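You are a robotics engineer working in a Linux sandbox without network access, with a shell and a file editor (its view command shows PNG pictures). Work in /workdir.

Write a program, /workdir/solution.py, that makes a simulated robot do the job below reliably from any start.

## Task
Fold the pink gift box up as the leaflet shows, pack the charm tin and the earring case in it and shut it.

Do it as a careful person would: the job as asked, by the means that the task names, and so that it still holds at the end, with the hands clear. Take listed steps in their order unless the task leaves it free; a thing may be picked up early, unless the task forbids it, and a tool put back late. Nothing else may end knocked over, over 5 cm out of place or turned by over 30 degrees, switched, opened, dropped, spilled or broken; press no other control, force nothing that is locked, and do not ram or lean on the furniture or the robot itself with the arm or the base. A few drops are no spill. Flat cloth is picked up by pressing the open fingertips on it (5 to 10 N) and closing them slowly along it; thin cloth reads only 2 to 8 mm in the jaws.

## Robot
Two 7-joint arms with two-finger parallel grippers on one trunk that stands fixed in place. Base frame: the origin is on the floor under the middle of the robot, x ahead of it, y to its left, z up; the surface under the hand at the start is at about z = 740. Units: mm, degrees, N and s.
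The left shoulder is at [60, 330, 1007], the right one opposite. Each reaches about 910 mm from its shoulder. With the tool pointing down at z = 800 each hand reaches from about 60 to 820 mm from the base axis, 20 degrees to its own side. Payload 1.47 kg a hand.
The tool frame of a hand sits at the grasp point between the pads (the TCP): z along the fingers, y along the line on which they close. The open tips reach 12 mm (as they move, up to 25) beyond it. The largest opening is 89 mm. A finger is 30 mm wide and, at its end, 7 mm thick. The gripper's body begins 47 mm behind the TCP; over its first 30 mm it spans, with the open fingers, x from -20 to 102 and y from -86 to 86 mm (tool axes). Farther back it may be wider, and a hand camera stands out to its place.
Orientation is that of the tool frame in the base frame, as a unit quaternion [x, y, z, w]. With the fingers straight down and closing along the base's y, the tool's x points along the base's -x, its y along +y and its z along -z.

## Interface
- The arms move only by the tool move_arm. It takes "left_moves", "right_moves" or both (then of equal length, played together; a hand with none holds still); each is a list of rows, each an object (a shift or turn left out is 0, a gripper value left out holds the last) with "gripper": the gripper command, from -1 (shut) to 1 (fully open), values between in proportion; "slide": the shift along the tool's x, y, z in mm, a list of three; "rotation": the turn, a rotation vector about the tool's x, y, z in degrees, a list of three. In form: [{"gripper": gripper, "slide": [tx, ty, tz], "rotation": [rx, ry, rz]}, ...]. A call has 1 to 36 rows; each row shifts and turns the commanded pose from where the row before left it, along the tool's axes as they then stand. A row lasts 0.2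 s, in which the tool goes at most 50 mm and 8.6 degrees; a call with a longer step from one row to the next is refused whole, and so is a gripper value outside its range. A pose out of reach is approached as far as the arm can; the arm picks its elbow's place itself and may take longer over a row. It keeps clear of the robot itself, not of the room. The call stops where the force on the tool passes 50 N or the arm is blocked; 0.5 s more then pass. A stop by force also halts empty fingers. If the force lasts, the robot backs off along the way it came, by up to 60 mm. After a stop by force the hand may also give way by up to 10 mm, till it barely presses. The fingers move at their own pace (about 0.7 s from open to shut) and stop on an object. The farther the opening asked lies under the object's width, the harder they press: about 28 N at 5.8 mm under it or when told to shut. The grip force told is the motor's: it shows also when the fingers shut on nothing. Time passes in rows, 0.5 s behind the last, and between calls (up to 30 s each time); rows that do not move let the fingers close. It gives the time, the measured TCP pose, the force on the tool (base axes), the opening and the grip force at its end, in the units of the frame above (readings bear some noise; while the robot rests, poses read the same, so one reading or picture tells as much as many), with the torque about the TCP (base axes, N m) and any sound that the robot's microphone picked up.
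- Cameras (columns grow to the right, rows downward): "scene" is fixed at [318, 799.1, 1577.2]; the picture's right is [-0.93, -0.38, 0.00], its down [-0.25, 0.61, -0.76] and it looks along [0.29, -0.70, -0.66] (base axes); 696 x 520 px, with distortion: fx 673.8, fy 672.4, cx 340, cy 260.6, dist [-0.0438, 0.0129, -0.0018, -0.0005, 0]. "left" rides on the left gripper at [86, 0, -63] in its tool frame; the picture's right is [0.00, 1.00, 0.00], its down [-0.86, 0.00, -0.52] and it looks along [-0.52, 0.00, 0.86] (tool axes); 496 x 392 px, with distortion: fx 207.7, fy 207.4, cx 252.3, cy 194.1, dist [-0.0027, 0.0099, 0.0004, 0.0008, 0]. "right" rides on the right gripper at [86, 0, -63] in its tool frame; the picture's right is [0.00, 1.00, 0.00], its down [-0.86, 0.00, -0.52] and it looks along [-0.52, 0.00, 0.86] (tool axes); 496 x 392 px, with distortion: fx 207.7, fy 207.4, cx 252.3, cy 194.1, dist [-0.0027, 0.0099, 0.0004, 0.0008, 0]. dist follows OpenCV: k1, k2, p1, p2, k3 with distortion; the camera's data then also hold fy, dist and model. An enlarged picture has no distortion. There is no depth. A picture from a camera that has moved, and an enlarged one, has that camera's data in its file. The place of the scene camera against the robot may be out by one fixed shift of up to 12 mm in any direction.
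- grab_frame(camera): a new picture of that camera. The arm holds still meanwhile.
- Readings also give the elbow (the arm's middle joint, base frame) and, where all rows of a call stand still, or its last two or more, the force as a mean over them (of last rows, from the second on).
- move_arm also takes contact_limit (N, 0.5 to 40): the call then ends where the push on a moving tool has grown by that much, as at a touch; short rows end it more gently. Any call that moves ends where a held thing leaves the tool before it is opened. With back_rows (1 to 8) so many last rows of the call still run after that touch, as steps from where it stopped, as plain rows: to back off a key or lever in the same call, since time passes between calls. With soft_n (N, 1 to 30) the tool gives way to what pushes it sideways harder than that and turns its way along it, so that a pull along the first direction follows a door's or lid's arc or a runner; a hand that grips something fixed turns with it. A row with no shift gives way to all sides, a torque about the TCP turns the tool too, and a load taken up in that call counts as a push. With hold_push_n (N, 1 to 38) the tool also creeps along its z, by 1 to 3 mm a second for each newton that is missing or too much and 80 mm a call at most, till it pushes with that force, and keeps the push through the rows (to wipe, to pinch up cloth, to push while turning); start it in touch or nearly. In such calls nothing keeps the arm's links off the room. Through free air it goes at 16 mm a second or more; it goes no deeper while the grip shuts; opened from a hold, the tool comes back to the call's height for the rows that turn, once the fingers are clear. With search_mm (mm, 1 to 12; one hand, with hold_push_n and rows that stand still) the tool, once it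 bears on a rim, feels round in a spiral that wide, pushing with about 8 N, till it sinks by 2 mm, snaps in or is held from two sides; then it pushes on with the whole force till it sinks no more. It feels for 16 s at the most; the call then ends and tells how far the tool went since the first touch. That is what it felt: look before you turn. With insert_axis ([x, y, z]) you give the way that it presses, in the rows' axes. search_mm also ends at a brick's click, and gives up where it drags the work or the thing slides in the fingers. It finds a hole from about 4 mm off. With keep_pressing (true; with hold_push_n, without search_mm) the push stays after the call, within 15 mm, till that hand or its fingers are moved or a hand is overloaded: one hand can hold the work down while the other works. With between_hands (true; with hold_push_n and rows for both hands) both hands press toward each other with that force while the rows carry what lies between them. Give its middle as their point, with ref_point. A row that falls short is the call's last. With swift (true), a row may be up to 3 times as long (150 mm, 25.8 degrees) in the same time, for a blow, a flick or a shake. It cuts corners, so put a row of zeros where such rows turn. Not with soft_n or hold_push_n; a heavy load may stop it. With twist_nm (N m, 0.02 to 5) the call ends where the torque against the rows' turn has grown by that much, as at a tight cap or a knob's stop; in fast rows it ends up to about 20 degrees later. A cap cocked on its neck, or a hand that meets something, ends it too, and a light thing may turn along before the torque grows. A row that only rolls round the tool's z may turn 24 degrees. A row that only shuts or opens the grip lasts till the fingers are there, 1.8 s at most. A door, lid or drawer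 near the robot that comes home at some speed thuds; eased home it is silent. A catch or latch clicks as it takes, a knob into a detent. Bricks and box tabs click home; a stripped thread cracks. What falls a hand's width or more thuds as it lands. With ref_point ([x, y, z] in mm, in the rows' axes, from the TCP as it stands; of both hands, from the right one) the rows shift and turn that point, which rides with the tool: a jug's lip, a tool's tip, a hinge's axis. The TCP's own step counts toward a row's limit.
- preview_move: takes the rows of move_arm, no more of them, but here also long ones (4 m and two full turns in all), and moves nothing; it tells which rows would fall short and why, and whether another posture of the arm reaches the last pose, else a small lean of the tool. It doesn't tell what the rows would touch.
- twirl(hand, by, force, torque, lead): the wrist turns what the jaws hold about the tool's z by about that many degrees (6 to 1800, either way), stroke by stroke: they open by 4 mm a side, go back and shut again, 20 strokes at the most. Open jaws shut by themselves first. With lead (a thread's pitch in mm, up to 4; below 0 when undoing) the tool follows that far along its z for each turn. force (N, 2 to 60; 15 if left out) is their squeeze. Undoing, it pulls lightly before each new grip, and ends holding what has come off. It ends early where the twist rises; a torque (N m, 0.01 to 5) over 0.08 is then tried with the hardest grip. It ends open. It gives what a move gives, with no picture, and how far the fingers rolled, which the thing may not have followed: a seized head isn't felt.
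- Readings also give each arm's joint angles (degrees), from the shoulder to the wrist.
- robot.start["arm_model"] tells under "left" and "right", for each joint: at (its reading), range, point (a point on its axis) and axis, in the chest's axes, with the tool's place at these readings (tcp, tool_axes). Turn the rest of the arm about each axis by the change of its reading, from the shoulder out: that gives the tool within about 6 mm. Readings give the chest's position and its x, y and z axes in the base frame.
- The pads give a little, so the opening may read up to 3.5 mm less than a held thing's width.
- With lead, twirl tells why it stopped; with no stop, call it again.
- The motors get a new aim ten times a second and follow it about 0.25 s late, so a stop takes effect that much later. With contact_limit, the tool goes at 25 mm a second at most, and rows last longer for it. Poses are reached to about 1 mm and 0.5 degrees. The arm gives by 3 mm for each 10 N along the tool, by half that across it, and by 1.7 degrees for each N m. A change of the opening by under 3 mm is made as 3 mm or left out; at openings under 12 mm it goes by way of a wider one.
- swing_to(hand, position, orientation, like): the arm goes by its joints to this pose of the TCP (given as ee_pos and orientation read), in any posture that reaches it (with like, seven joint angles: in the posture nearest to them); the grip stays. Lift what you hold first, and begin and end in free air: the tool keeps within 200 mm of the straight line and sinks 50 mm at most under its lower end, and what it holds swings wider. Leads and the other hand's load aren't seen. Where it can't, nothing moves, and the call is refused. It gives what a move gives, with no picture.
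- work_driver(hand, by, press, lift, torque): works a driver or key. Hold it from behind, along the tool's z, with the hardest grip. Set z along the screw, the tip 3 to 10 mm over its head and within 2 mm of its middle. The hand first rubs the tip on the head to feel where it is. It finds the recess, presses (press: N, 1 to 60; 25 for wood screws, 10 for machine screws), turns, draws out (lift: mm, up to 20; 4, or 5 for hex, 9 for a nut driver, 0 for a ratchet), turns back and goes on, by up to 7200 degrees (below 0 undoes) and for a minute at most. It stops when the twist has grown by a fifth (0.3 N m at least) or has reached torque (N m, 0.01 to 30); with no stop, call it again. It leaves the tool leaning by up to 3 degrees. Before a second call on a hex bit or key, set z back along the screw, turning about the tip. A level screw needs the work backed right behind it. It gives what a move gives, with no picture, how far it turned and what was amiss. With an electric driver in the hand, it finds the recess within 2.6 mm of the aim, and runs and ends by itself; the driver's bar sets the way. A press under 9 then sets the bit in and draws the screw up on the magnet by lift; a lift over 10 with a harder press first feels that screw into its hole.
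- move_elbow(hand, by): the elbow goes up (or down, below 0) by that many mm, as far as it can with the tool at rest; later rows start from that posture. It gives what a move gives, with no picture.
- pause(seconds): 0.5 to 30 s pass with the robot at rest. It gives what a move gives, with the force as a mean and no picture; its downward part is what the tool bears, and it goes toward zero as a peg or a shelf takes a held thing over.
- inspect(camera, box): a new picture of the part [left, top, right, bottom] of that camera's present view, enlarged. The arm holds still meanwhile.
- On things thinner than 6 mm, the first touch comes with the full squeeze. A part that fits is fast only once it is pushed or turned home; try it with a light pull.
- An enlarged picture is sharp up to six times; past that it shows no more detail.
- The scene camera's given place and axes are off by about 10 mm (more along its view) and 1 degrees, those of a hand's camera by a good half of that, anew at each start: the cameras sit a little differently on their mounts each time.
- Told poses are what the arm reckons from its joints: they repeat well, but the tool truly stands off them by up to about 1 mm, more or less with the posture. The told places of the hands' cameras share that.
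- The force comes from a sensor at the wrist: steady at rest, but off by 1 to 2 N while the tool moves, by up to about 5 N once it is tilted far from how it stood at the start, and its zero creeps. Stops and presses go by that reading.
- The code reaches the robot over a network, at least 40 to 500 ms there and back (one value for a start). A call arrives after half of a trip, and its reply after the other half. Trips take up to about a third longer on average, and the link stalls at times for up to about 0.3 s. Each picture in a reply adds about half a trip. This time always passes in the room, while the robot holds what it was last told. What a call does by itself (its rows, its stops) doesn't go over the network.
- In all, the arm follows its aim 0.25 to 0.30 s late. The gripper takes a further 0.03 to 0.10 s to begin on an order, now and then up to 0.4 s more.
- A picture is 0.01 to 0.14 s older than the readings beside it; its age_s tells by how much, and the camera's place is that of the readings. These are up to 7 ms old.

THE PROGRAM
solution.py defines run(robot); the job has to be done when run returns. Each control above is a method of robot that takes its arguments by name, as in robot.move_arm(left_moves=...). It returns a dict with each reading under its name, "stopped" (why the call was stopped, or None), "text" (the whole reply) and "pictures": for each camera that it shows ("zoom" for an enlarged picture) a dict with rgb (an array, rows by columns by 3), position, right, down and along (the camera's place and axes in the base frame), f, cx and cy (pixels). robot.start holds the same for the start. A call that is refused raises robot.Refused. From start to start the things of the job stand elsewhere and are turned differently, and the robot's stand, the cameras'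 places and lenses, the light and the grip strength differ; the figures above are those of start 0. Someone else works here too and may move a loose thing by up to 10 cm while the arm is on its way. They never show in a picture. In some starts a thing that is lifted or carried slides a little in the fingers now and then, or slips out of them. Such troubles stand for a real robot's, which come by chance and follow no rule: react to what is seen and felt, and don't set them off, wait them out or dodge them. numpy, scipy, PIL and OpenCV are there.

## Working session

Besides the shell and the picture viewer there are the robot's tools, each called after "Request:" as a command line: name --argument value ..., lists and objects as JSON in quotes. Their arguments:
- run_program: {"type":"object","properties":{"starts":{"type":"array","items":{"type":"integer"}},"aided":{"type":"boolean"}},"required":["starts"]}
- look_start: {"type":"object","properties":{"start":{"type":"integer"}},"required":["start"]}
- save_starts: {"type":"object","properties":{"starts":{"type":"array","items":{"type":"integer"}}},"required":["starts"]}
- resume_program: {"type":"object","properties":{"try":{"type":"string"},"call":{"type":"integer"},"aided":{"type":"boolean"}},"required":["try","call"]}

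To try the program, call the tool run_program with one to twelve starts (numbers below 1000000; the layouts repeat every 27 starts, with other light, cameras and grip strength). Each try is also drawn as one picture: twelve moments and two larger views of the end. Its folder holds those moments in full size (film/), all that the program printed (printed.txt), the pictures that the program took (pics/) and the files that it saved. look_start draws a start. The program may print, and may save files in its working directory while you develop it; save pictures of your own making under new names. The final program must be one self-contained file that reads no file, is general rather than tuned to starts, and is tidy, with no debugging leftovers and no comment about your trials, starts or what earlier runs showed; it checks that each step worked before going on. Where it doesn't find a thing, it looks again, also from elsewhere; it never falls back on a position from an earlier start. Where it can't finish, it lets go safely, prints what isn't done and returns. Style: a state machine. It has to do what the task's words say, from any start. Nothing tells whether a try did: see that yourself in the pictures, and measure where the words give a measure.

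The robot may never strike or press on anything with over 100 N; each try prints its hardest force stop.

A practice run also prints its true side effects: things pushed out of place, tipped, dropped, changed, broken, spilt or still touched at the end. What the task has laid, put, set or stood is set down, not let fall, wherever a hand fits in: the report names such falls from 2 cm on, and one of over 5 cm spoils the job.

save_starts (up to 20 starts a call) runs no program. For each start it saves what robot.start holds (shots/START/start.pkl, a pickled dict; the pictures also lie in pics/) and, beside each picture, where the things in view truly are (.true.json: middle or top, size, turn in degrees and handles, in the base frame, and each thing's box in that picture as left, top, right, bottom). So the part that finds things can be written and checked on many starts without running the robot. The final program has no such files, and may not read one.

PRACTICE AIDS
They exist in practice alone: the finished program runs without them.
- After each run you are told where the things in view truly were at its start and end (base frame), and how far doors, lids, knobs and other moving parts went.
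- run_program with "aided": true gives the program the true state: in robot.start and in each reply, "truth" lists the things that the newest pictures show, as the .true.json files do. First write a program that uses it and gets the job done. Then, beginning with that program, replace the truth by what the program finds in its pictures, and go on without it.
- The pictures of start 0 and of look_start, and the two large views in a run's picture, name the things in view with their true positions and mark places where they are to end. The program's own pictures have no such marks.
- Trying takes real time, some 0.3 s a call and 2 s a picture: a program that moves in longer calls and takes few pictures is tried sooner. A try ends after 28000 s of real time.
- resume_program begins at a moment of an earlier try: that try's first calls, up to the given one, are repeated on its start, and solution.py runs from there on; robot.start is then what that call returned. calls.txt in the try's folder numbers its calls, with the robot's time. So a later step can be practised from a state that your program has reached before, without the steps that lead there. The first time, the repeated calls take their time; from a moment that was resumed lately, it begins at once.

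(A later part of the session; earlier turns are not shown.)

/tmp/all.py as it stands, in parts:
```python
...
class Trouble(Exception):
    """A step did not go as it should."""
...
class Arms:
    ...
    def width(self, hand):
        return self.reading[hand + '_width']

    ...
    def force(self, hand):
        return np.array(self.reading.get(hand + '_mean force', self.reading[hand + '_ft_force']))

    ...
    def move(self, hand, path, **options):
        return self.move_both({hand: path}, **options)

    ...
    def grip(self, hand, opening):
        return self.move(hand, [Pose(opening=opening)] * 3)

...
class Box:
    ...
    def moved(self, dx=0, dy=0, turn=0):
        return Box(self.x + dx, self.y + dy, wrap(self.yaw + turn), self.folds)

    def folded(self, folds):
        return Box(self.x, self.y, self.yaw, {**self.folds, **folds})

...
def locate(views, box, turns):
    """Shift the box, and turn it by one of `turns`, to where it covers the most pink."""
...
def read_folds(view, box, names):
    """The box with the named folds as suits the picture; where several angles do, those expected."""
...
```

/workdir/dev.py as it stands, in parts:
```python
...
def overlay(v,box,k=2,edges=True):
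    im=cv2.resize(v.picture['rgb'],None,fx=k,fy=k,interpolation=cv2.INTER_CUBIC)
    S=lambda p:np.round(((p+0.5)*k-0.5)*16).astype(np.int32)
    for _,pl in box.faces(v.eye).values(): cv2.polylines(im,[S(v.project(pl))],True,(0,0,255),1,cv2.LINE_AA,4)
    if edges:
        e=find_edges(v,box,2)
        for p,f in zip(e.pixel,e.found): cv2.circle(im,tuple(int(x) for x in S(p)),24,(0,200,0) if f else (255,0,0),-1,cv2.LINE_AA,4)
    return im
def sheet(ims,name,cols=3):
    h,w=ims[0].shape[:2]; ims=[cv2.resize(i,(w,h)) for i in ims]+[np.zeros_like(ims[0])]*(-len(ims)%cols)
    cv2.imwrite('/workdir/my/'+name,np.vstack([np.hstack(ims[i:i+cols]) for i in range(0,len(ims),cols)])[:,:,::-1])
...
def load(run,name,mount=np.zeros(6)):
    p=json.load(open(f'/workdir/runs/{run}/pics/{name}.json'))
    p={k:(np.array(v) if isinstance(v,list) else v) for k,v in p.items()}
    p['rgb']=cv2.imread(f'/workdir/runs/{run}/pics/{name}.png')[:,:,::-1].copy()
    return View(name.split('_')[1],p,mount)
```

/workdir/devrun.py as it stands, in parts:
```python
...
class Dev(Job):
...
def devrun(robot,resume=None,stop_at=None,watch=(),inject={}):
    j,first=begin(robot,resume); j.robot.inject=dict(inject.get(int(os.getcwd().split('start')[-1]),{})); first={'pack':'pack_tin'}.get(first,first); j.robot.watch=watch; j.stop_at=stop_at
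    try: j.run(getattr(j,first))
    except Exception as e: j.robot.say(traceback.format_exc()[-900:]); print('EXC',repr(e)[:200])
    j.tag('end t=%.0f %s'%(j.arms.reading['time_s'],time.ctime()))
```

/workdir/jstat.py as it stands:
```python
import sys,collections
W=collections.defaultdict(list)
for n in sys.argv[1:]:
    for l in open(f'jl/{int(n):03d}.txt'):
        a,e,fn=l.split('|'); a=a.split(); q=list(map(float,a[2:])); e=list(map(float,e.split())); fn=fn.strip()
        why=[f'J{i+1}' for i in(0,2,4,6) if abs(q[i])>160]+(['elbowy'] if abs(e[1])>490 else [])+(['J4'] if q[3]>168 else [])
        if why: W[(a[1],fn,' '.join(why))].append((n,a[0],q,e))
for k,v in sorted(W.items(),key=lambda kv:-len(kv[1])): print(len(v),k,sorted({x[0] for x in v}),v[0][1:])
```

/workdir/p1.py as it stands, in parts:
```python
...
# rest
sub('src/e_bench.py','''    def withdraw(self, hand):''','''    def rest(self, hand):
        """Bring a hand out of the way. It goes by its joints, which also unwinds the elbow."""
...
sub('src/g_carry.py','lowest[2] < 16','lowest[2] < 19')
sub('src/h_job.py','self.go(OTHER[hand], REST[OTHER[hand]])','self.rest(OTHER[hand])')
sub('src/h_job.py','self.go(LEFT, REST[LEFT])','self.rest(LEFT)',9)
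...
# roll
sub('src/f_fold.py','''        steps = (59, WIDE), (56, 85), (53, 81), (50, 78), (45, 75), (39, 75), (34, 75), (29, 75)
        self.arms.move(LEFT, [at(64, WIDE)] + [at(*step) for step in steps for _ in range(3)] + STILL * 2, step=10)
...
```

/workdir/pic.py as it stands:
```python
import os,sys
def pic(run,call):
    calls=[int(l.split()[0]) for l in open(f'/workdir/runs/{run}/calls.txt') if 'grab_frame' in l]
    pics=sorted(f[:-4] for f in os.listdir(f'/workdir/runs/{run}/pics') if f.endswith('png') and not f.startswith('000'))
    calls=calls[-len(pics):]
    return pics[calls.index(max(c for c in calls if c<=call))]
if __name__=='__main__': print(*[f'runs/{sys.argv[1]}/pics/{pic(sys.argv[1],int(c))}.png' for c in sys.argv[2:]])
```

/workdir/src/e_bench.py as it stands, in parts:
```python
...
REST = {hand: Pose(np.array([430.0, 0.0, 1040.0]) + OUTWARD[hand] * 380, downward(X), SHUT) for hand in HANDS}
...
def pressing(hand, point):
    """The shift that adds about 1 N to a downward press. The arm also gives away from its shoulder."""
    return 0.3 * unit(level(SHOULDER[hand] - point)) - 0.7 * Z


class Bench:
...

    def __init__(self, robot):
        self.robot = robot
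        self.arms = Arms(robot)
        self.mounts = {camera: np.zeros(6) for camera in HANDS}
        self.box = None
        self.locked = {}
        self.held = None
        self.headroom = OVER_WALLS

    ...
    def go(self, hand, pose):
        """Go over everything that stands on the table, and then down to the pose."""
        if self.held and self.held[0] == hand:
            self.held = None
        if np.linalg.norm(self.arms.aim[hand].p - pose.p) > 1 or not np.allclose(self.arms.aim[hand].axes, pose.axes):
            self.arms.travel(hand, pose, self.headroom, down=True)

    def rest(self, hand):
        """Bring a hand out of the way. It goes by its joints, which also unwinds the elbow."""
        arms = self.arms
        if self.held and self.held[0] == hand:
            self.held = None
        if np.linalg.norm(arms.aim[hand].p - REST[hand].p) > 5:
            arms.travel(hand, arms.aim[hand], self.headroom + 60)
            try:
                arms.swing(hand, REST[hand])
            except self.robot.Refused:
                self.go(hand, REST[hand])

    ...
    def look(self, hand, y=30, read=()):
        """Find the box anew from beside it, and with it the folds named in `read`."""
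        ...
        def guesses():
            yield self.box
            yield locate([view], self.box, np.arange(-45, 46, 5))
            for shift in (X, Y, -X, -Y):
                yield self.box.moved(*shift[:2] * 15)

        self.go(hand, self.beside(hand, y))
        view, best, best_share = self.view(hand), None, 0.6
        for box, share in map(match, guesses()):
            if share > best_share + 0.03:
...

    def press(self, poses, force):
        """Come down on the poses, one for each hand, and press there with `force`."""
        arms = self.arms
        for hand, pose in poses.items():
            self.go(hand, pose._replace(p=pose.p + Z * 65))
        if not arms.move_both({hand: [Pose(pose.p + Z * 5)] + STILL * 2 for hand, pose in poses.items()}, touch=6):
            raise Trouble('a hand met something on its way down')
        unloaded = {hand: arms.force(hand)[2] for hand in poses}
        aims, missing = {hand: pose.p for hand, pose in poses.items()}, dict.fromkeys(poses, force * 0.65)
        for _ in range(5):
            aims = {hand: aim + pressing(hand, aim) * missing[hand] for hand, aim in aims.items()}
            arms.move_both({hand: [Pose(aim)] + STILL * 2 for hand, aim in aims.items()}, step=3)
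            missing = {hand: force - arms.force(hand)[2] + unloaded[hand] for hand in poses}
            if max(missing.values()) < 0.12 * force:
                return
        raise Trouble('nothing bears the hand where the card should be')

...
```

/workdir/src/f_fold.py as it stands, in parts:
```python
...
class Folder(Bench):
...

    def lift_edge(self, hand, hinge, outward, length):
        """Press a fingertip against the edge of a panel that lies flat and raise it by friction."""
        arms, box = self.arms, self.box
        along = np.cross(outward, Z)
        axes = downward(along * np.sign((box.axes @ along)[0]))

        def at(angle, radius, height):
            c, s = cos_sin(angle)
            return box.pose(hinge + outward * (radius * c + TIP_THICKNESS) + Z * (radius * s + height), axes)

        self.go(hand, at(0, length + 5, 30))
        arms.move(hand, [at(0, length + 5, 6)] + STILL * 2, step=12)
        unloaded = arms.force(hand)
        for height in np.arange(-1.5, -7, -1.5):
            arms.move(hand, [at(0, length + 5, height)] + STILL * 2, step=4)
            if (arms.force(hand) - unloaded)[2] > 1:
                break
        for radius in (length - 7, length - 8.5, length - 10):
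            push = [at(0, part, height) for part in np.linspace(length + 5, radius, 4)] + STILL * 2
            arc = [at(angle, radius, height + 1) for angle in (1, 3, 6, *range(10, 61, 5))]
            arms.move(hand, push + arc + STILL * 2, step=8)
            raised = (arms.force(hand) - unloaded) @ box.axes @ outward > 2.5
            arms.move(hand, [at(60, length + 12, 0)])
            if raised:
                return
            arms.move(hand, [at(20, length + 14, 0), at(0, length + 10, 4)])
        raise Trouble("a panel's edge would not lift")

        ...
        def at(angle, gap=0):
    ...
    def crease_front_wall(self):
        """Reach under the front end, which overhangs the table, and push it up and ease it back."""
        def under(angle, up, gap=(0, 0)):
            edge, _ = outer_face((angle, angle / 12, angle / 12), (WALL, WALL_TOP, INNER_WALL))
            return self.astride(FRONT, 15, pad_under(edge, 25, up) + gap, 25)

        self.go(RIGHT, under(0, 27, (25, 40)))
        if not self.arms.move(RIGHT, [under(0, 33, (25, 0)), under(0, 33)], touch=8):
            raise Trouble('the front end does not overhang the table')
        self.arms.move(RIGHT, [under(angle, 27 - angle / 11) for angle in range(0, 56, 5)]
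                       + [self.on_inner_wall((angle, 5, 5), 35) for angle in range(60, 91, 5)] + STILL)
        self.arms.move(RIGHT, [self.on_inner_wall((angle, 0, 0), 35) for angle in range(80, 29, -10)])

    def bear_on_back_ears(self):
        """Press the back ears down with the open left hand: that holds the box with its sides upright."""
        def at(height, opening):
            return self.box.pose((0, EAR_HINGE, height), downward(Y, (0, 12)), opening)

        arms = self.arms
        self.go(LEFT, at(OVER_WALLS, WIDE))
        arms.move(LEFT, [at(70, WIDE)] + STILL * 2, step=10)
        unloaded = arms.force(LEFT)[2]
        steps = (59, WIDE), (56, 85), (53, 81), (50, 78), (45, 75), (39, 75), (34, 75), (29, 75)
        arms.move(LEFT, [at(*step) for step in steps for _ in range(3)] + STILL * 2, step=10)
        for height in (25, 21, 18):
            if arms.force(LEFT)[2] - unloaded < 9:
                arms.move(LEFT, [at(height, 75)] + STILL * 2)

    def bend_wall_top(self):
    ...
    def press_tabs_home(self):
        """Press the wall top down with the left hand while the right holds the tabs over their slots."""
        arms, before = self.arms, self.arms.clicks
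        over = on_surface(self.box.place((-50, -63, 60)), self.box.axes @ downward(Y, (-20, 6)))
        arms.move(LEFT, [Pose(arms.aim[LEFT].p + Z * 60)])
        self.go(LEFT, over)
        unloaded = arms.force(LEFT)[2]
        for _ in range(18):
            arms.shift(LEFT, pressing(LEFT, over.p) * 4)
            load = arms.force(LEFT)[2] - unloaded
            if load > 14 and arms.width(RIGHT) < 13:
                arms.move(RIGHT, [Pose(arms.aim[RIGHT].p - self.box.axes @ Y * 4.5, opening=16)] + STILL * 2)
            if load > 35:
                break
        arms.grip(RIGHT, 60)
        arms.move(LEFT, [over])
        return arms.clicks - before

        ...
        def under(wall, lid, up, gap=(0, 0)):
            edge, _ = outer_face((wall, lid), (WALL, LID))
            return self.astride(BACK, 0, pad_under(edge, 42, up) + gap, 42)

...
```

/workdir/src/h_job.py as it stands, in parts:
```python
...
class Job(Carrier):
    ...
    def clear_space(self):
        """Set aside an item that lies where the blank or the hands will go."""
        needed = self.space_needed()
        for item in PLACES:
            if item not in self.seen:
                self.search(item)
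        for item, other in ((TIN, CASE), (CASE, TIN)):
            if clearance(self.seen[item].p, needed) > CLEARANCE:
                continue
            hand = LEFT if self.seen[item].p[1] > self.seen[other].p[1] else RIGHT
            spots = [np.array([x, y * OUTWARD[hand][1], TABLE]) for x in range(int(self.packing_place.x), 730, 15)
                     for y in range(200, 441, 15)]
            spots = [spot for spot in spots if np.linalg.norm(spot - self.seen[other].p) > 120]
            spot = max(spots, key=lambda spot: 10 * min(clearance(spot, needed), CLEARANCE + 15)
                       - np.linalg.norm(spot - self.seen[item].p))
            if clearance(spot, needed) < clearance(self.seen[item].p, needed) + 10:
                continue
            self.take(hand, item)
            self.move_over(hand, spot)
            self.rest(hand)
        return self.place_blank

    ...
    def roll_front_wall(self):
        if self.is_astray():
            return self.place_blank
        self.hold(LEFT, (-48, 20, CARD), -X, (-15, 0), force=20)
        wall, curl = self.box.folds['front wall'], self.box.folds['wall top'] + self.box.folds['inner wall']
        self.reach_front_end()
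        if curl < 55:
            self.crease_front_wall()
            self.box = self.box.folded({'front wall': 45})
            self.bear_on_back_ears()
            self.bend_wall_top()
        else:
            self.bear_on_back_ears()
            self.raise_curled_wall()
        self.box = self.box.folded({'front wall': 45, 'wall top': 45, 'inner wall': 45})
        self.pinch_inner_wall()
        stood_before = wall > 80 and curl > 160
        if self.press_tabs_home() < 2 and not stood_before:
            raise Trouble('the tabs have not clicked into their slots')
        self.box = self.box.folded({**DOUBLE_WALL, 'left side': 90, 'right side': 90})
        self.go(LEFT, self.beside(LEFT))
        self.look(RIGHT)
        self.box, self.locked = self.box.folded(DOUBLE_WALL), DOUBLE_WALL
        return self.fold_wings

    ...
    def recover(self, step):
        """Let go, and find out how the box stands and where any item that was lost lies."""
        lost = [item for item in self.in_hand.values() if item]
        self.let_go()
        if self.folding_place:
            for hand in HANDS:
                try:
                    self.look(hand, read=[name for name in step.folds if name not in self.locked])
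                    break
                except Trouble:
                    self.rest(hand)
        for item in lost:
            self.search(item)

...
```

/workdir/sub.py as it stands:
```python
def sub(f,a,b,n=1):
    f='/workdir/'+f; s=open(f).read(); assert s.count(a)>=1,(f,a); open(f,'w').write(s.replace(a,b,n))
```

```bash
cd /workdir; f(){ sed -n "/^$2 /,/^$3 /p" logs/0$1.txt | sed 's/true \[[^]]*\]//' | sed -E 's/ (RFE|LFE|RBE|LBE)=[-0-9]*\/[-0-9]*//g; s/\/[0-9]+//g; s/array//g; s/\[ +/[/g; s/ +/ /g; s/\| -?[0-9.]+ /| /' | cut -c1-140; }; f 52 159 225 | awk 'NR<=34'; echo; f 50 171 190 | awk 'NR%2==1'
```

```text
159 . g22 l[-49.1 -61.9 63.6] F[1. 0.6 -0.7] oF[0.8 -1.1 2.5] w0.0 | err[0.9 1.8] 0.1 FW=89 WT=59 IW=91 RS=87 LS=87
159 press_tabs_home l[-49.1 -61.9 63.6] F[1. 0.6 -0.7] oF[0.8 -1.1 2.5] w0.0 | err[0.9 1.8] 0.1 FW=89 WT=59 IW=91 RS=87 LS=87
159 roll_front_wall TROUBLE the tabs have not clicked into their slots | err[0.9 1.8] 0.1 FW=89 WT=59 IW=91 RS=87 LS=87
167 look 0.91 | err[-0. 0.8] 0.2 FW=51 WT=40 IW=64 RS=74 LS=74
167 recover | err[-0. 0.8] 0.2 FW=51 WT=40 IW=64 RS=74 LS=74
171 press r[125. 29.8 189.2] F[0.2 -0.3 0.1] oF[0.2 -3.4 19.8] w0.0 | err[-0. 0.8] 0.2 FW=51 WT=40 IW=64 RS=74 LS=74
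172 look 0.77 | err[-0.1 0.5] 0.1 FW=51 WT=40 IW=64 RS=74 LS=74
176 bear_on_back_ears l[6.2 63.1 38.5] F[4.9 0.6 14.1] oF[0.2 -0.3 0.1] w78.9 | err[-0.1 1.5] 0.1 FW=49 WT=40 IW=64 RS=92 LS=92
177 . g0 r[45. -99.6 108. ] F[0.3 0.2 -0. ] oF[5.4 1.1 13.3] w79.9 | err[-0.1 1.5] 0.1 FW=49 WT=40 IW=64 RS=92 LS=92
178 . g1 r[44.5 -43.7 44.5] F[0.7 -2.5 0.4] oF[1.4 0.9 9.1] w59.2 | err[3.1 -2.3] -1.9 FW=78 WT=42 IW=66 RS=92 LS=92
179 . g1 r[44.4 -43.3 44.9] F[1.2 -2.4 -0.1] oF[1.2 1. 8.8] w59.2 | err[3.1 -2.3] -1.9 FW=79 WT=42 IW=66 RS=92 LS=92
179 raise_curled_wall r[44.4 -43.3 44.9] F[1.2 -2.4 -0.1] oF[1.2 1. 8.8] w59.2 | err[3.1 -2.3] -1.9 FW=79 WT=42 IW=66 RS=92 LS=92
182 pinch_inner_wall r[44.6 -64.2 8.5] F[-1.5 0.8 -0.1] oF[2.4 0. 3.6] w9.2 | err[4.9 1.8] 0.1 FW=90 WT=59 IW=121 RS=92 LS=88
183 stop stopped in row 2 (left hand): the held thing left the tool; 
183 . g0 l[-0.5 60. 84.9] F[0.5 0.5 -0.8] oF[0.2 -0.3 0.1] w74.5 | err[4.9 0.8] 0.1 FW=90 WT=59 IW=120 RS=92 LS=88
184 . g26 l[-0. 62.3 89.1] F[0.8 0.6 -0.4] oF[0. 0. -0.2] w74.5 | err[5. -0.2] 0.1 FW=90 WT=60 IW=120 RS=92 LS=88
185 . g23 l[-49.9 -63.6 63. ] F[1.1 0.9 -0.3] oF[0.1 -0.2 -0.2] w0.0 | err[5. -0.2] 0.1 FW=90 WT=60 IW=120 RS=92 LS=88
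186 . g23 l[-50.6 -64.1 60.8] F[1. 0.8 -0.2] oF[0.2 -0.4 -0.1] w0.0 | err[5. -0.2] 0.1 FW=90 WT=60 IW=120 RS=92 LS=88
187 . g22 l[-50.9 -64.7 58.7] F[1.9 1.3 2.2] oF[-0.7 -0.8 -0. ] w0.0 | err[4.9 0.8] 0.1 FW=90 WT=60 IW=120 RS=92 LS=88
188 . g22 l[-51.3 -64.5 58.1] F[2.2 1. 6. ] oF[-0.9 -0.9 -0. ] w0.0 | err[4.9 0.8] 0.1 FW=90 WT=60 IW=119 RS=92 LS=88
189 . g23 l[-51.3 -64.5 57.7] F[2.3 0.7 12.1] oF[-0.9 -0.6 -0. ] w0.0 | err[4.9 0.8] 0.1 FW=90 WT=60 IW=119 RS=92 LS=88
190 . g23 l[-50.8 -64.5 57.6] F[2.7 0.2 17. ] oF[-0.8 -0.4 -0. ] w0.0 | err[4.9 0.8] 0.1 FW=90 WT=60 IW=119 RS=92 LS=88
191 . g2 r[45.3 -66.3 10. ] F[0.7 2.2 1.3] oF[3.2 1. 14.4] w16.7 | err[3.9 1.7] 1.1 FW=90 WT=70 IW=105 RS=88 LS=88
192 . g23 l[-51.1 -65. 56.3] F[3.2 -0.1 20.7] oF[0.7 2.6 1.1] w0.0 | err[3.9 1.7] 1.1 FW=90 WT=70 IW=105 RS=88 LS=88
193 . g22 l[-51. -65.1 56.4] F[3.8 -0.1 24.9] oF[0.6 2.6 1.1] w0.0 | err[3.9 1.7] 1.1 FW=90 WT=70 IW=105 RS=88 LS=88
194 . g23 l[-51. -64.9 56.3] F[2.1 -2.9 32.7] oF[0.5 2.9 0.8] w0.0 | err[3.9 1.7] 1.1 FW=90 WT=70 IW=105 RS=88 LS=88
195 . g22 l[-51.1 -64.3 56.2] F[2.2 -3.3 38.9] oF[0.4 3.2 0.5] w0.0 | err[3.9 1.7] 1.1 FW=90 WT=69 IW=106 RS=88 LS=88
196 . g0 r[44.9 -68.7 13.1] F[0.2 0.2 0. ] oF[2.3 -3.1 38.7] w59.8 | err[3.9 1.7] 1.1 FW=90 WT=69 IW=106 RS=88 LS=88
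197 . g23 l[-49.9 -63. 62.9] F[1. 0.4 -0.4] oF[-0. 0.6 0.5] w0.0 | err[4.8 3.8] 1.1 FW=88 WT=55 IW=94 RS=86 LS=86
197 press_tabs_home l[-49.9 -63. 62.9] F[1. 0.4 -0.4] oF[-0. 0.6 0.5] w0.0 | err[4.8 3.8] 1.1 FW=88 WT=55 IW=94 RS=86 LS=86
197 roll_front_wall TROUBLE the tabs have not clicked into their slots | err[4.8 3.8] 1.1 FW=88 WT=55 IW=94 RS=86 LS=86
205 look 0.92 | err[0.6 0.9] 0.3 FW=52 WT=36 IW=66 RS=73 LS=72
205 recover | err[0.6 0.9] 0.3 FW=52 WT=36 IW=66 RS=73 LS=72
209 press r[125.2 28.7 189.5] F[0.3 -0.3 0.1] oF[-0.4 -4. 19.7] w0.0 | err[-0.4 0.9] 0.3 FW=52 WT=36 IW=66 RS=73 LS=72

171 pinch_inner_wall r[45.3 -64.8 8.5] F[-0.4 -0.3 -3.6] oF[0.6 0.7 4.8] w9.7 | err[-0.9 0.9] -0.2 FW=91 WT=57 IW=122 RS=92 LS=92
172 . g0 l[0.7 62.7 88.7] F[0.3 0.6 -0.1] oF[0.1 0.3 0.4] w74.1 | err[-0.9 -0.1] -0.2 FW=90 WT=59 IW=121 RS=92 LS=92
174 . g21 l[-50. -63. 63.4] F[0.7 0.4 0.4] oF[-0.1 0.2 -0.2] w0.0 | err[-1.9 -0.2] -0.2 FW=90 WT=59 IW=120 RS=92 LS=92
176 . g22 l[-51.1 -64.2 58.8] F[1.5 0.9 3.6] oF[-1.2 -0.6 -3. ] w0.0 | err[-1.9 -0.2] -0.2 FW=90 WT=60 IW=120 RS=92 LS=92
178 . g22 l[-51.2 -63.7 57.9] F[1.6 -0.2 13.9] oF[-0.8 0.5 -4.5] w0.0 | err[-1.9 -0.2] -0.2 FW=90 WT=60 IW=119 RS=92 LS=92
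180 . g1 r[44.8 -66.5 10.2] F[-0.4 2.7 0.6] oF[3.1 -0.4 16.4] w16.8 | err[-2. 1.8] 1.8 FW=90 WT=70 IW=104 RS=88 LS=88
182 . g22 l[-51.1 -64. 55.8] F[2.4 -2.1 28.3] oF[-0.5 3. 0.5] w0.0 | err[-2. 1.8] 1.8 FW=90 WT=70 IW=104 RS=88 LS=88
184 . g0 r[45.1 -68.2 13.1] F[-0. 0.7 0.4] oF[3.4 -2.2 35.2] w59.6 | err[-2. 1.8] 1.8 FW=90 WT=70 IW=105 RS=88 LS=88
185 press_tabs_home l[-50.8 -63.4 63. ] F[0.5 -0.1 -0.5] oF[0.3 0.8 1.5] w0.0 | err[-0. 3.9] 1.8 FW=88 WT=54 IW=93 RS=86 LS=86
193 look 0.79 | err[-1.1 1.2] -0.3 FW=52 WT=32 IW=69 RS=73 LS=73
197 press r[125.6 29.9 189.8] F[0. 0.7 0.8] oF[-0.4 -2.7 17.7] w0.0 | err[-1.1 1.2] -0.3 FW=52 WT=32 IW=69 RS=73 LS=73
205 bear_on_back_ears l[2.3 64.7 23. ] F[2.2 0.8 5.5] oF[0.1 0.7 0.9] w78.4 | err[-1. 1.5] -0.2 FW=49 WT=32 IW=69 RS=92 LS=92
207 stop stopped in row 36 (left hand): the held thing left the tool;
208 . g0 l[-0.7 63.2 17.4] F[0.3 0.6 0. ] oF[-0.1 0.8 0.7] w74.1 | err[7.9 -23.1] -3.2 FW=53 WT=32 IW=69 RS=74 LS=74
215 pinch_inner_wall TROUBLE the inner wall is not against the front wall | err[4.3 -32.3] 0.8 FW=48 WT=39 IW=37 RS=63 LS=66
224 look 0.94 | err[-0.8 0.9] 0.2 FW=49 WT=31 IW=52 RS=59 LS=63
224 == roll_front_wall -> place_blank | err[-0.8 0.9] 0.2 FW=49 WT=31 IW=52 RS=59 LS=63
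231 press r[45.9 32.3 10. ] F[-3.6 0.3 12.6] oF[2.5 0.1 9.1] w0.0 | err[-0.9 1. ] 0.2 FW=49 WT=31 IW=56 RS=61 LS=66
236 look 0.85 | err[-1.4 -0.2] -0.4 FW=49 WT=31 IW=57 RS=61 LS=68
242 == place_blank -> place_blank | err[0. -16.] 0.0 FW=49 WT=31 IW=57 RS=65 LS=68
249 press r[47.5 31. 7.1] F[-1.7 0.8 9.2] oF[-0.4 -2.1 8.7] w0.0 | err[-1.3 -2.6] -0.2 FW=49 WT=31 IW=57 RS=67 LS=68
254 look 0.82 | err[-1.5 -1.2] 0.4 FW=49 WT=31 IW=57 RS=67 LS=68
254 == fold_sides -> fold_ears | err[-1.5 -1.2] 0.4 FW=49 WT=31 IW=57 RS=67 LS=68
260 look 0.86 | err[-2.1 -0. ] -0.4 FW=46 WT=31 IW=57 RS=72 LS=71
265 press r[124.2 25.5 190. ] F[0.1 0.5 0.9] oF[-0.7 -5.4 21.1] w0.0 | err[-2.1 -0. ] -0.4 FW=46 WT=31 IW=57 RS=72 LS=71
270 stop stopped in row 24 (left hand): the held thing left the tool;
272 . g0 r[45. -99.4 107. ] F[0. 1.1 0.5] oF[3.7 0.3 9.6] w79.6 | err[5.4 2.1] -0.4 FW=46 WT=31 IW=57 RS=92 LS=92
274 . g1 r[45. -43.4 44.1] F[-0.1 -0.7 0.2] oF[0.4 0.9 8.7] w58.4 | err[8.5 -4.8] -1.4 FW=76 WT=33 IW=69 RS=92 LS=92
279 pinch_inner_wall r[44.4 -64.2 9.1] F[-1.8 0.8 0.1] oF[2.3 -0.5 1.9] w10.8 | err[8.4 2.2] -0.4 FW=90 WT=56 IW=122 BW=3 RS=92 LS=90
280 . g0 l[-1.1 62.4 85.9] F[-0.1 0.2 -1. ] oF[0.2 0.3 0. ] w74.8 | err[6.4 0.1] -0.4 FW=90 WT=58 IW=121 RS=92 LS=90
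282 . g23 l[-50.2 -63.5 64.1] F[-0.1 -0. 0.8] oF[0.9 -0.2 0.1] w0.0 | err[6.4 0.1] -0.4 FW=90 WT=59 IW=120 RS=92 LS=91
284 . g22 l[-51.2 -64.2 59.1] F[0.2 0.6 3.7] oF[0.6 -0.9 0.5] w0.0 | err[6.4 0.1] -0.4 FW=90 WT=60 IW=120 RS=92 LS=91
286 . g22 l[-51.3 -64.2 58.2] F[0.1 -2.4 15. ] oF[0.9 -0.1 0.5] w0.0 | err[6.4 -0.9] -0.4 FW=90 WT=60 IW=119 RS=92 LS=91
288 . g22 l[-51.3 -63.9 55.9] F[2.1 -0.1 15.2] oF[0.1 1.1 0. ] w0.0 | err[7.4 0.2] 0.6 FW=90 WT=72 IW=108 RS=88 LS=88
289 . g23 l[-51.4 -63.4 55.1] F[2.7 0.7 18.7] oF[0.5 0.6 0.1] w0.0 | err[7.4 1.2] 0.6 FW=90 WT=80 IW=100 RS=89 LS=89
291 . g22 l[-51.5 -63.1 53.8] F[2.2 -1.1 30.6] oF[0.5 0.5 0.2] w0.0 | err[7.4 1.2] 0.6 FW=90 WT=89 IW=92 RS=89 LS=89
293 . g0 r[44.5 -68.2 13.2] F[0.4 0.1 0.1] oF[1.3 -1.9 37.4] w60.0 | err[7.4 0.2] 0.6 FW=90 WT=91 IW=89 RS=89 LS=89
294 press_tabs_home l[-50. -63.2 63. ] F[0.6 -0.3 -0.2] oF[0.3 0. 0.2] w0.0 | err[8.4 2.2] 0.6 FW=89 WT=90 IW=89 RS=89 LS=89
297 == roll_front_wall -> fold_wings | err[-1. 0.5] 0.3 FW=89 WT=90 IW=89 RS=89 LS=89
303 look 0.92 | err[-1.3 -0.2] 0.3 FW=89 WT=90 IW=89 RS=89 LS=89
311 sweep r[112.2 193.3 28.7] F[0.3 -0.1 0. ] oF[-0.6 -2.9 24.1] w0.0 | err[-1.3 -1.2] -0.7 FW=89 WT=90 IW=89 RS=89 RW=90 LS=89
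318 press r[35.7 188.6 6.9] F[1.3 -2.6 24. ] oF[-0.2 -0. 0.5] w0.0 | err[-1.7 1.8] -0.3 FW=89 WT=90 IW=89 RS=89 RW=90 LS=89
324 lift_edge l[-110.4 192.9 47.7] F[0.2 0.1 0. ] oF[1.1 -1.9 24.1] w0.0 | err[-1. 0.3] -0.3 FW=89 WT=90 IW=89 RS=89 RW=90 LS=89 LW=21
329 look 0.85 | err[-1. 0.5] -0.4 FW=89 WT=90 IW=89 RS=89 RW=90 LS=89 LW=90
333 look 0.86 | err[-1.1 0. ] 0.4 FW=89 WT=90 IW=89 RS=89 RW=90 LS=89 LW=90
340 look 0.96 | err[0.2 0.7] -0.1 FW=89 WT=88 IW=91 RS=89 RW=90 LS=89 LW=90
345 press r[-2.1 163.8 3.8] F[0.7 -1.2 22.5] oF[-0.2 0.5 0.4] w0.0 | err[0.2 0.7] -0.1 FW=89 WT=88 IW=91 RS=89 RW=90 LS=89 LW=90
351 lift_edge l[-1.3 273.9 47.4] F[0.3 0.2 -0.3] oF[0.3 -1.9 22.9] w0.0 | err[0.4 1.5] -0.1 FW=89 WT=88 IW=91 F=24 RS=89 RW=90 LS=89 LW=90
355 look 0.95 | err[0.2 1.4] -0.2 FW=89 WT=88 IW=91 F=62 RS=89 RW=90 LS=89 LW=90
360 press r[-2.1 -73.4 51.7] F[-4.7 -1.3 23.3] oF[-0.1 0.4 0.3] w0.0 | err[2.2 3.4] -0.2 FW=90 WT=88 IW=91 F=62 RS=89 RW=90 LS=89 LW=90
365 lift_lid_by_flap l[-0.3 238. 138.2] F[-0.1 -0.2 -0.1] oF[-2.7 -1.8 22.6] w40.0 | err[1.4 0.4] 0.1 FW=90 WT=88 IW=91 LID=3 F=60 RS=89 RW=
370 look 0.89 | err[0.5 0.7] -0.1 FW=90 WT=88 IW=91 BW=35 LID=3 F=62 RS=89 RW=90 LS=89 LW=90
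377 take[('charm', ([551.2, 379.6]), 4.2, [551.0, 378.0, 749.0]), ('earri', ([550.6, -320.3]), 3.4, [550.0, -320.0, 748.0])] l[45.7 401.9 3.
385 stop stopped in row 7 (left hand): the force on the tool changed 
390 look 0.94 | err[0.9 1. ] -0.1 FW=89 WT=88 IW=91 BW=35 LID=3 F=62 RS=89 RW=90 LS=89 LW=90
397 take[('charm', ([542.9, -21. ]), 5.3, [543.0, -22.0, 751.0]), ('earri', ([550.4, -320.1]), 4.4, [551.0, -320.0, 749.0])] r[45.6 -296.8 3
404 stop stopped in row 7 (right hand): the force on the tool changed
409 look 0.93 | err[1.3 0.8] -0.1 FW=89 WT=88 IW=91 BW=35 LID=3 F=62 RS=89 RW=90 LS=89 LW=90
414 press r[-1.5 -73. 50.1] F[-2.6 -0.3 21. ] oF[-0.1 0.4 0.3] w0.0 | err[1.3 0.8] -0.1 FW=89 WT=88 IW=91 BW=35 LID=3 F=62 RS=89 RW=90 LS=89
418 lower_lid l[-0.2 44.9 61. ] F[-0.9 1.1 0.6] oF[-1.6 -1.3 21.1] w64.9 | err[0.7 0.5] -0.1 FW=90 WT=88 IW=91 BW=90 LID=58 F=62 RS=89 RW=90
425 tuck_flap l[-0.4 44.2 103.5] F[-0.4 -0.5 -0.4] oF[0.1 -0.4 0.3] w61.6 | err[0.7 3.5] -0.1 FW=89 WT=88 IW=91 BW=88 LID=92 F=88 RS=89 RW=9
431 == shut_lid -> END | err[-1.8 0.6] -0.2 FW=89 WT=88 IW=91 BW=88 LID=92 F=88 RS=89 RW=90 LS=89 LW=90
```

```bash
cd /workdir; cat > t12.py <<'E'
exec(open('/workdir/looks.py').read().split("if __name__")[0])
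from pic import pic
st=pickle.load(open('state/049_134.pkl','rb'))[1]; m=st['mounts']; b0=Box(*st['box'][1:]).folded({'front wall':45,'wall top':45,'inner wall':45})
read=('left side', 'right side', 'front wall', 'wall top', 'inner wall')
ims=[]
for c in (165,169):
    n=pic('063_start26',c); v=load('063_start26',n,m[n.split('_')[1]])
    l=locate([v],b0,np.arange(-45,46,5)); print(n,'loc',l.x,l.y,l.yaw)
    b=fit([v],l)[0]; b=read_folds(v,b,read); b,sh=fit([v],b,[k for k,a in b.folds.items() if abs(a)>3]); print(b.x,b.y,b.yaw,sh,{k:round(a) for k,a in b.folds.items() if a})
    ims+=[overlay(v,l,1),overlay(v,b,1)]
sheet(ims,'a.png',4)
E
python t12.py
```

```text
204_left loc 488.0 -24.0 -84.04555126712522
473.6224857693899 -19.38475616633997 -84.16323272121228 0.29347826086956524 {'front wall': 49, 'wall top': 34, 'inner wall': 44, 'right side': 73, 'right front ear': 81, 'right back ear': 91, 'left side': 73, 'left front ear': 82, 'left back ear': 91}
208_right loc 488.0 -20.0 -89.04555126712522
475.7968265498637 -12.333136229345246 -90.65171230200409 0.3131868131868132 {'front wall': 48, 'wall top': 36, 'inner wall': 46, 'right side': 69, 'right front ear': 81, 'right back ear': 91, 'left side': 76, 'left front ear': 82, 'left back ear': 91}
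```

View /workdir/my/a.png

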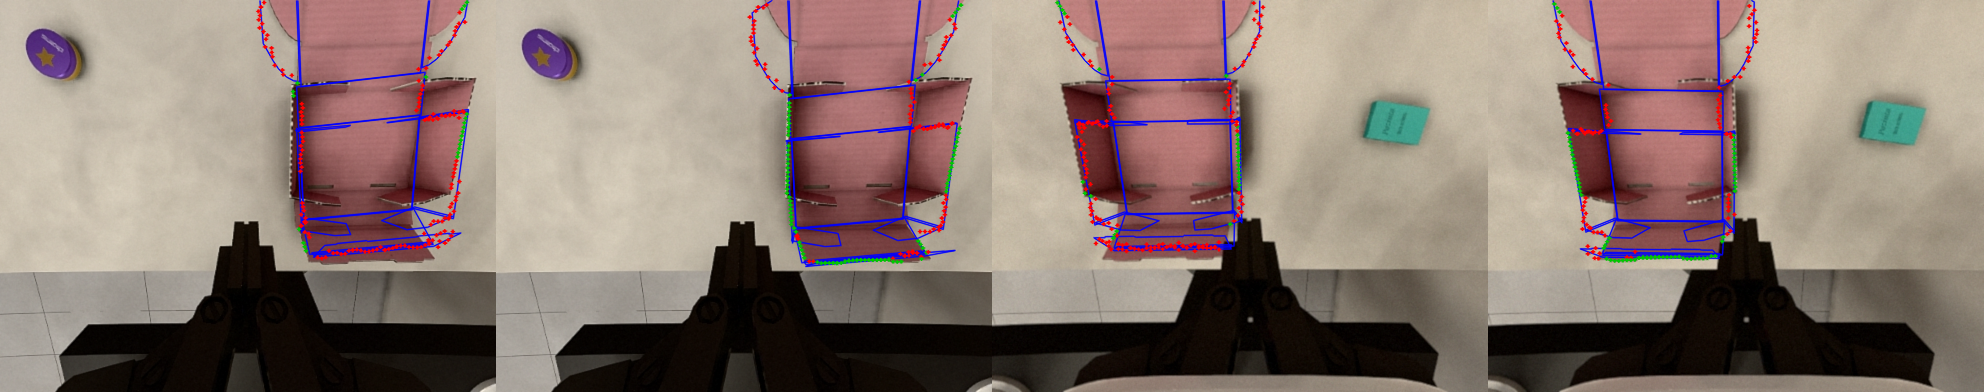

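```bash
cd /workdir; for n in 44 48 53 54; do echo "-- $n"; grep -E -A3 -B1 "(take|set_down|pack_tin|clear_space|pack_case) TROUBLE" logs/0$n.txt | sed 's/| true.*//; s/array//g; s/\[ +/[/g; s/  */ /g' | cut -c1-190 | head -16; done; python jstat.py $(seq 43 54) | head -12 | cut -c1-220; for n in $(seq 43 54); do grep -c "== place_blank" logs/0$n.txt; done | tr '\n' ' '; grep -h "place_blank -> fold_sides" logs/04[3-9].txt logs/05[0-4].txt | cut -c35-100
```

```text
-- 44
26 == survey P1 441.0 [-0. 0.2 -0.5 -1.4 4.9 7. ] [-0. -0.1 -0.3 -0.4 6. -1.2] -> clear_space 
31 take TROUBLE the charm tin is not in the fingers 
31 clear_space TROUBLE the charm tin is not in the fingers 
36 look 0.99 
38 search 
38 recover 
-- 48
33 stop stopped in row 5 (left hand): the held thing left the tool; 
33 clear_space TROUBLE the charm tin is not in the fingers 
38 look 0.99 
40 search 
40 recover 
--
294 stop stopped in row 1 (right hand): the force on the tool changed
294 take TROUBLE a finger came down on the earring case 
294 pack_case TROUBLE a finger came down on the earring case 
299 look 0.90 
299 recover 
308 take[('earri', ([ 501.1, -412.9]), 3.5, [501.0, -414.0, 749.0]), ('charm', ([544.7, -21.3]), 4.8, [547.0, -21.0, 751.0])] r[ -6.4 -390.1 3.5] F[ 0.2 -0.5 -0.1] oF[-0.7 -0.1 0.1] w45.2 
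-- 53
249 stop stopped in row 3 (left hand): the held thing left the tool; 
249 pack_tin TROUBLE the charm tin is not in the fingers 
254 look 0.93 
256 search 
256 recover 
-- 54
258 stop stopped in row 1 (right hand): the force on the tool changed
258 take TROUBLE a finger came down on the earring case 
258 pack_case TROUBLE a finger came down on the earring case 
263 look 0.93 
263 recover 
272 take[('charm', ([543.4, -19.8]), 4.5, [544.0, -20.0, 751.0]), ('earri', ([ 755.6, -291.2]), 3.9, [756.0, -292.0, 749.0])] r[ 251.8 -268. 4.2] F[-0.1 -0.2 0.4] oF[ 0.2 0.3 -0.3] w45.2 
2 2 3 2 5 5 3 6 3 2 3 3 true [447.0, 5.0, 742.0] -94.0 err[ 0.2 -0.8] 0.1 
true [443.0, 0.0, 742.0] -89.0 err[-0.3  0.2] -0.0 
true [443.0, 0.0, 742.0] -90.0 err[-0.3 -0.2] 0.2 
true [444.0, 3.0, 742.0] -92.0 err[-0.1  0.4] -0.5 
true [447.0, 2.0, 742.0] -92.0 err[-0.3  0.4] 0.0 
true [495.0, -4.0, 741.0] -87.0 err[-1.   0.1] -0.3 
true [446.0, 0.0, 742.0] -89.0 err[-0.6 -0.3] 0.2 
true [445.0, 1.0, 742.0] -93.0 err[-1.1  0.1] 0.4 
 true [447.0, -1.0, 742.0] -91.0 err[-1.5 -1.2] 0.4 FW=49/46 WT=31
true [492.0, 1.0, 742.0] -91.0 err[ 0.8 -1.3] -0.4 
true [496.0, 4.0, 742.0] -92.0 err[-0.3 -0.1] 0.1 
true [493.0, -2.0, 742.0] -89.0 err[-0.7 -0.8] 0.4 
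true [489.0, -3.0, 742.0] -91.0 err[-0.4  1.2] -0.6 
```

```bash
cd /workdir; cat > p2.py <<'E'
from sub import sub
sub('src/f_fold.py','''        if not self.arms.move(RIGHT, [under(0, 33, (25, 0)), under(0, 33)], touch=8):
            raise Trouble('the front end does not overhang the table')
        self.arms.move(RIGHT, [under(angle, 27 - angle / 11) for angle in range(0, 56, 5)]
''','''        if not self.arms.move(RIGHT, [under(0, 33, (25, 0)), under(0, 33, (7, 0))], touch=8):
            raise Trouble('the front end does not overhang the table')
        self.arms.move(RIGHT, [under(0, 33, (2, 0))] + [under(angle, 27 - angle / 11) for angle in range(0, 56, 5)]
''')
sub('src/f_fold.py','''        arms.move(LEFT, [at(70, WIDE)] + STILL * 2, step=10)
        unloaded = arms.force(LEFT)[2]
        steps = (59, WIDE), (56, 85), (53, 81), (50, 78), (45, 75), (39, 75), (34, 75), (29, 75)
        arms.move(LEFT, [at(*step) for step in steps for _ in range(3)] + STILL * 2, step=10)
        for height in (25, 21, 18):
            if arms.force(LEFT)[2] - unloaded < 9:
                arms.move(LEFT, [at(height, 75)] + STILL * 2)
''','''        arms.move(LEFT, [at(64, WIDE)] + STILL * 2, step=10)
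        self.unloaded = arms.force(LEFT)[2]
        steps = (59, WIDE), (56, 85), (53, 81), (50, 78), (45, 75), (39, 75), (34, 75), (30, 75)
        arms.move(LEFT, [at(*step) for step in steps for _ in range(3)] + STILL * 2, step=10)
        self.check_back_ears()

    def check_back_ears(self):
        if self.arms.force(LEFT)[2] - self.unloaded < 2:
            raise Trouble('the back ears have slipped from under the fingers')
''')
sub('src/f_fold.py','''    def lift_edge(self''','''    def __init__(self, robot):
        super().__init__(robot)
        self.unloaded = 0.0

    def lift_edge(self''')
sub('src/h_job.py','''        self.box = self.box.folded({'front wall': 45, 'wall top': 45, 'inner wall': 45})
''','''        self.box = self.box.folded({'wall top': 35, 'inner wall': 20})
        self.check_back_ears()
        self.box = self.box.folded({'front wall': 50, 'wall top': 40, 'inner wall': 55})
''')
sub('src/f_fold.py','''        """Press the wall top down with the left hand while the right holds the tabs over their slots."""
''','''        """Press on the wall top with the left hand, and end the pinch, so that the tabs go down.

        Tabs that have sprung off their slots are pinched back over them under that load."""
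        def press_up_to(force):
            for _ in range(14):
                if arms.force(LEFT)[2] - unloaded < force:
                    arms.shift(LEFT, pressing(LEFT, over.p) * 4)

''')
sub('src/f_fold.py','''        for _ in range(18):
            arms.shift(LEFT, pressing(LEFT, over.p) * 4)
            load = arms.force(LEFT)[2] - unloaded
            if load > 14 and arms.width(RIGHT) < 13:
                arms.move(RIGHT, [Pose(arms.aim[RIGHT].p - self.box.axes @ Y * 4.5, opening=16)] + STILL * 2)
            if load > 35:
                break
''','''        press_up_to(26)
        for _ in range(4):
            arms.grip(RIGHT, 16)
            press_up_to(31)
            if arms.clicks - before >= 2:
                break
            arms.grip(RIGHT, SHUT)
''')
# look
sub('src/e_bench.py','''            yield self.box
            yield locate([view], self.box, np.arange(-45, 46, 5))
            for shift in (X, Y, -X, -Y):
                yield self.box.moved(*shift[:2] * 15)
''','''            yield self.box
            rough = locate([view], self.box, np.arange(-45, 46, 5))
            yield rough
            for shift in (X, Y, -X, -Y):
                yield self.box.moved(*shift[:2] * 15)
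            for distance in (15, -15, 30, -30, 45, -45, 60, -60):
                yield rough.moved(*rough.axes[:2, 1] * distance)
''')
sub('src/h_job.py','''        if self.folding_place:
            for hand in HANDS:
                try:
                    self.look(hand, read=[name for name in step.folds if name not in self.locked])
                    break
                except Trouble:
                    self.go(hand, REST[hand])
'''.replace('self.go(hand, REST[hand])','self.rest(hand)'),'''        if self.folding_place:
            self.find_box([name for name in step.folds if name not in self.locked])
''')
sub('src/e_bench.py','''    def press(self, poses''','''    def find_box(self, read):
        """Look for a box that may have moved far: from either side, and from ahead and behind."""
        for y, hand in product((30, 110, -30), HANDS):
            try:
                return self.look(hand, y, read)
            except Trouble:
                self.rest(hand)
        raise Trouble('the box is not to be found')

    def press(self, poses''')
E
python p2.py; cat > t12.py <<'E'
exec(open('/workdir/looks.py').read().split("if __name__")[0])
from pic import pic
st=pickle.load(open('state/049_134.pkl','rb'))[1]; m=st['mounts']
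read=('left side', 'right side', 'front wall', 'wall top', 'inner wall')
for f in ((45,45,45),(50,40,55),(45,35,20)):
  b0=Box(*st['box'][1:]).folded(dict(zip(read[2:],f)))
  for c in (165,169):
    n=pic('063_start26',c); v=load('063_start26',n,m[n.split('_')[1]])
    l=locate([v],b0,np.arange(-45,46,5)); print(f,n,'loc',l.x,l.y,round(l.yaw))
    for d in (0,15,30,45,60):
        t=time.time(); b=fit([v],l.moved(*l.axes[:2,1]*d))[0]; b=read_folds(v,b,read); b,sh=fit([v],b,[k for k,a in b.folds.items() if abs(a)>3]); print('   ',d,round(b.x),round(b.y),round(b.yaw),round(sh,2),[round(b.folds[k]) for k in read],round(time.time()-t,1))
E
python t12.py
```

```text
(45, 45, 45) 204_left loc 488.0 -24.0 -84
    0 474 -19 -84 0.29 [73, 73, 49, 34, 44] 0.5
    15 526 -15 -88 0.97 [72, 72, 21, 32, 11] 0.5
    30 526 -15 -89 0.97 [72, 72, 22, 14, 30] 0.5
    45 526 -15 -89 0.97 [72, 72, 22, 14, 30] 0.5
    60 563 -11 -89 0.37 [76, 66, 0, 15, 15] 0.6
(45, 45, 45) 208_right loc 488.0 -20.0 -89
    0 476 -12 -91 0.31 [76, 69, 48, 36, 46] 0.8
    15 526 -15 -88 0.94 [71, 73, 24, 2, 40] 0.8
    30 526 -15 -88 0.94 [71, 73, 24, 2, 40] 0.8
    45 526 -15 -88 0.94 [71, 73, 24, 2, 40] 0.8
    60 553 -15 -89 0.37 [71, 73, 0, 25, 5] 0.8
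(50, 40, 55) 204_left loc 484.0 -20.0 -89
    0 472 -13 -88 0.36 [77, 64, 55, 10, 56] 0.9
    15 502 -16 -88 0.5 [72, 72, 34, 9, 54] 0.8
    30 526 -15 -88 0.97 [72, 72, 22, 16, 27] 0.6
    45 526 -15 -89 0.97 [72, 72, 22, 16, 27] 0.6
    60 564 -11 -89 0.36 [76, 65, 0, 24, 19] 0.6
(50, 40, 55) 208_right loc 484.0 -20.0 -89
    0 477 -16 -90 0.32 [72, 72, 60, 0, 53] 0.6
    15 526 -15 -89 0.94 [72, 72, 20, 39, 5] 0.8
    30 526 -15 -89 0.94 [72, 73, 22, 0, 44] 0.8
    45 526 -15 -89 0.94 [72, 73, 22, 0, 44] 0.6
    60 569 -15 -89 0.28 [70, 74, 0, 22, 16] 0.6
(45, 35, 20) 204_left loc 520.0 -16.0 -89
    0 526 -15 -89 0.97 [72, 71, 22, 25, 18] 0.5
    15 526 -15 -89 0.97 [72, 71, 21, 25, 18] 0.6
    30 570 -10 -89 0.36 [77, 64, 14, 15, 0] 0.6
    45 580 -12 -90 0.37 [77, 66, 13, 6, 11] 0.6
    60 580 -13 -91 0.37 [76, 68, 14, 6, 11] 0.6
(45, 35, 20) 208_right loc 520.0 -24.0 -84
    0 526 -16 -88 0.94 [71, 73, 24, 4, 38] 0.6
    15 526 -15 -88 0.94 [71, 73, 21, 42, 0] 0.6
    30 537 -19 -86 0.51 [67, 77, 35, 11, 0] 0.6
    45 553 -18 -83 0.27 [65, 82, 32, 21, 0] 0.5
    60 570 -16 -88 0.3 [69, 75, 14, 6, 10] 0.5
```

```bash
cd /workdir; cat >> devrun.py <<'E'
def short_reach(limit):
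    take=Dev.take
    def f(s,*a):
        global FULL_REACH
        FULL_REACH=limit
        try: return take(s,*a)
        finally: FULL_REACH=700.0
    Dev.take=f
def this_start(): return int(os.getcwd().split('start')[-1])
E
cat > solution.py <<'E'
exec(open('/workdir/devrun.py').read())
INJ={109:{'pinch_inner_wall':2},110:{'pinch_inner_wall':3},111:{'press_tabs_home':3}}
if this_start() in (112,113): short_reach(560.0)
def run(robot): devrun(robot,inject=INJ,watch=['press_tabs_home'])
E
cat src/[a-h]_*.py > /tmp/all.py; python -c "import ast;ast.parse(open('/tmp/all.py').read())"
```

```text
(no output)
```

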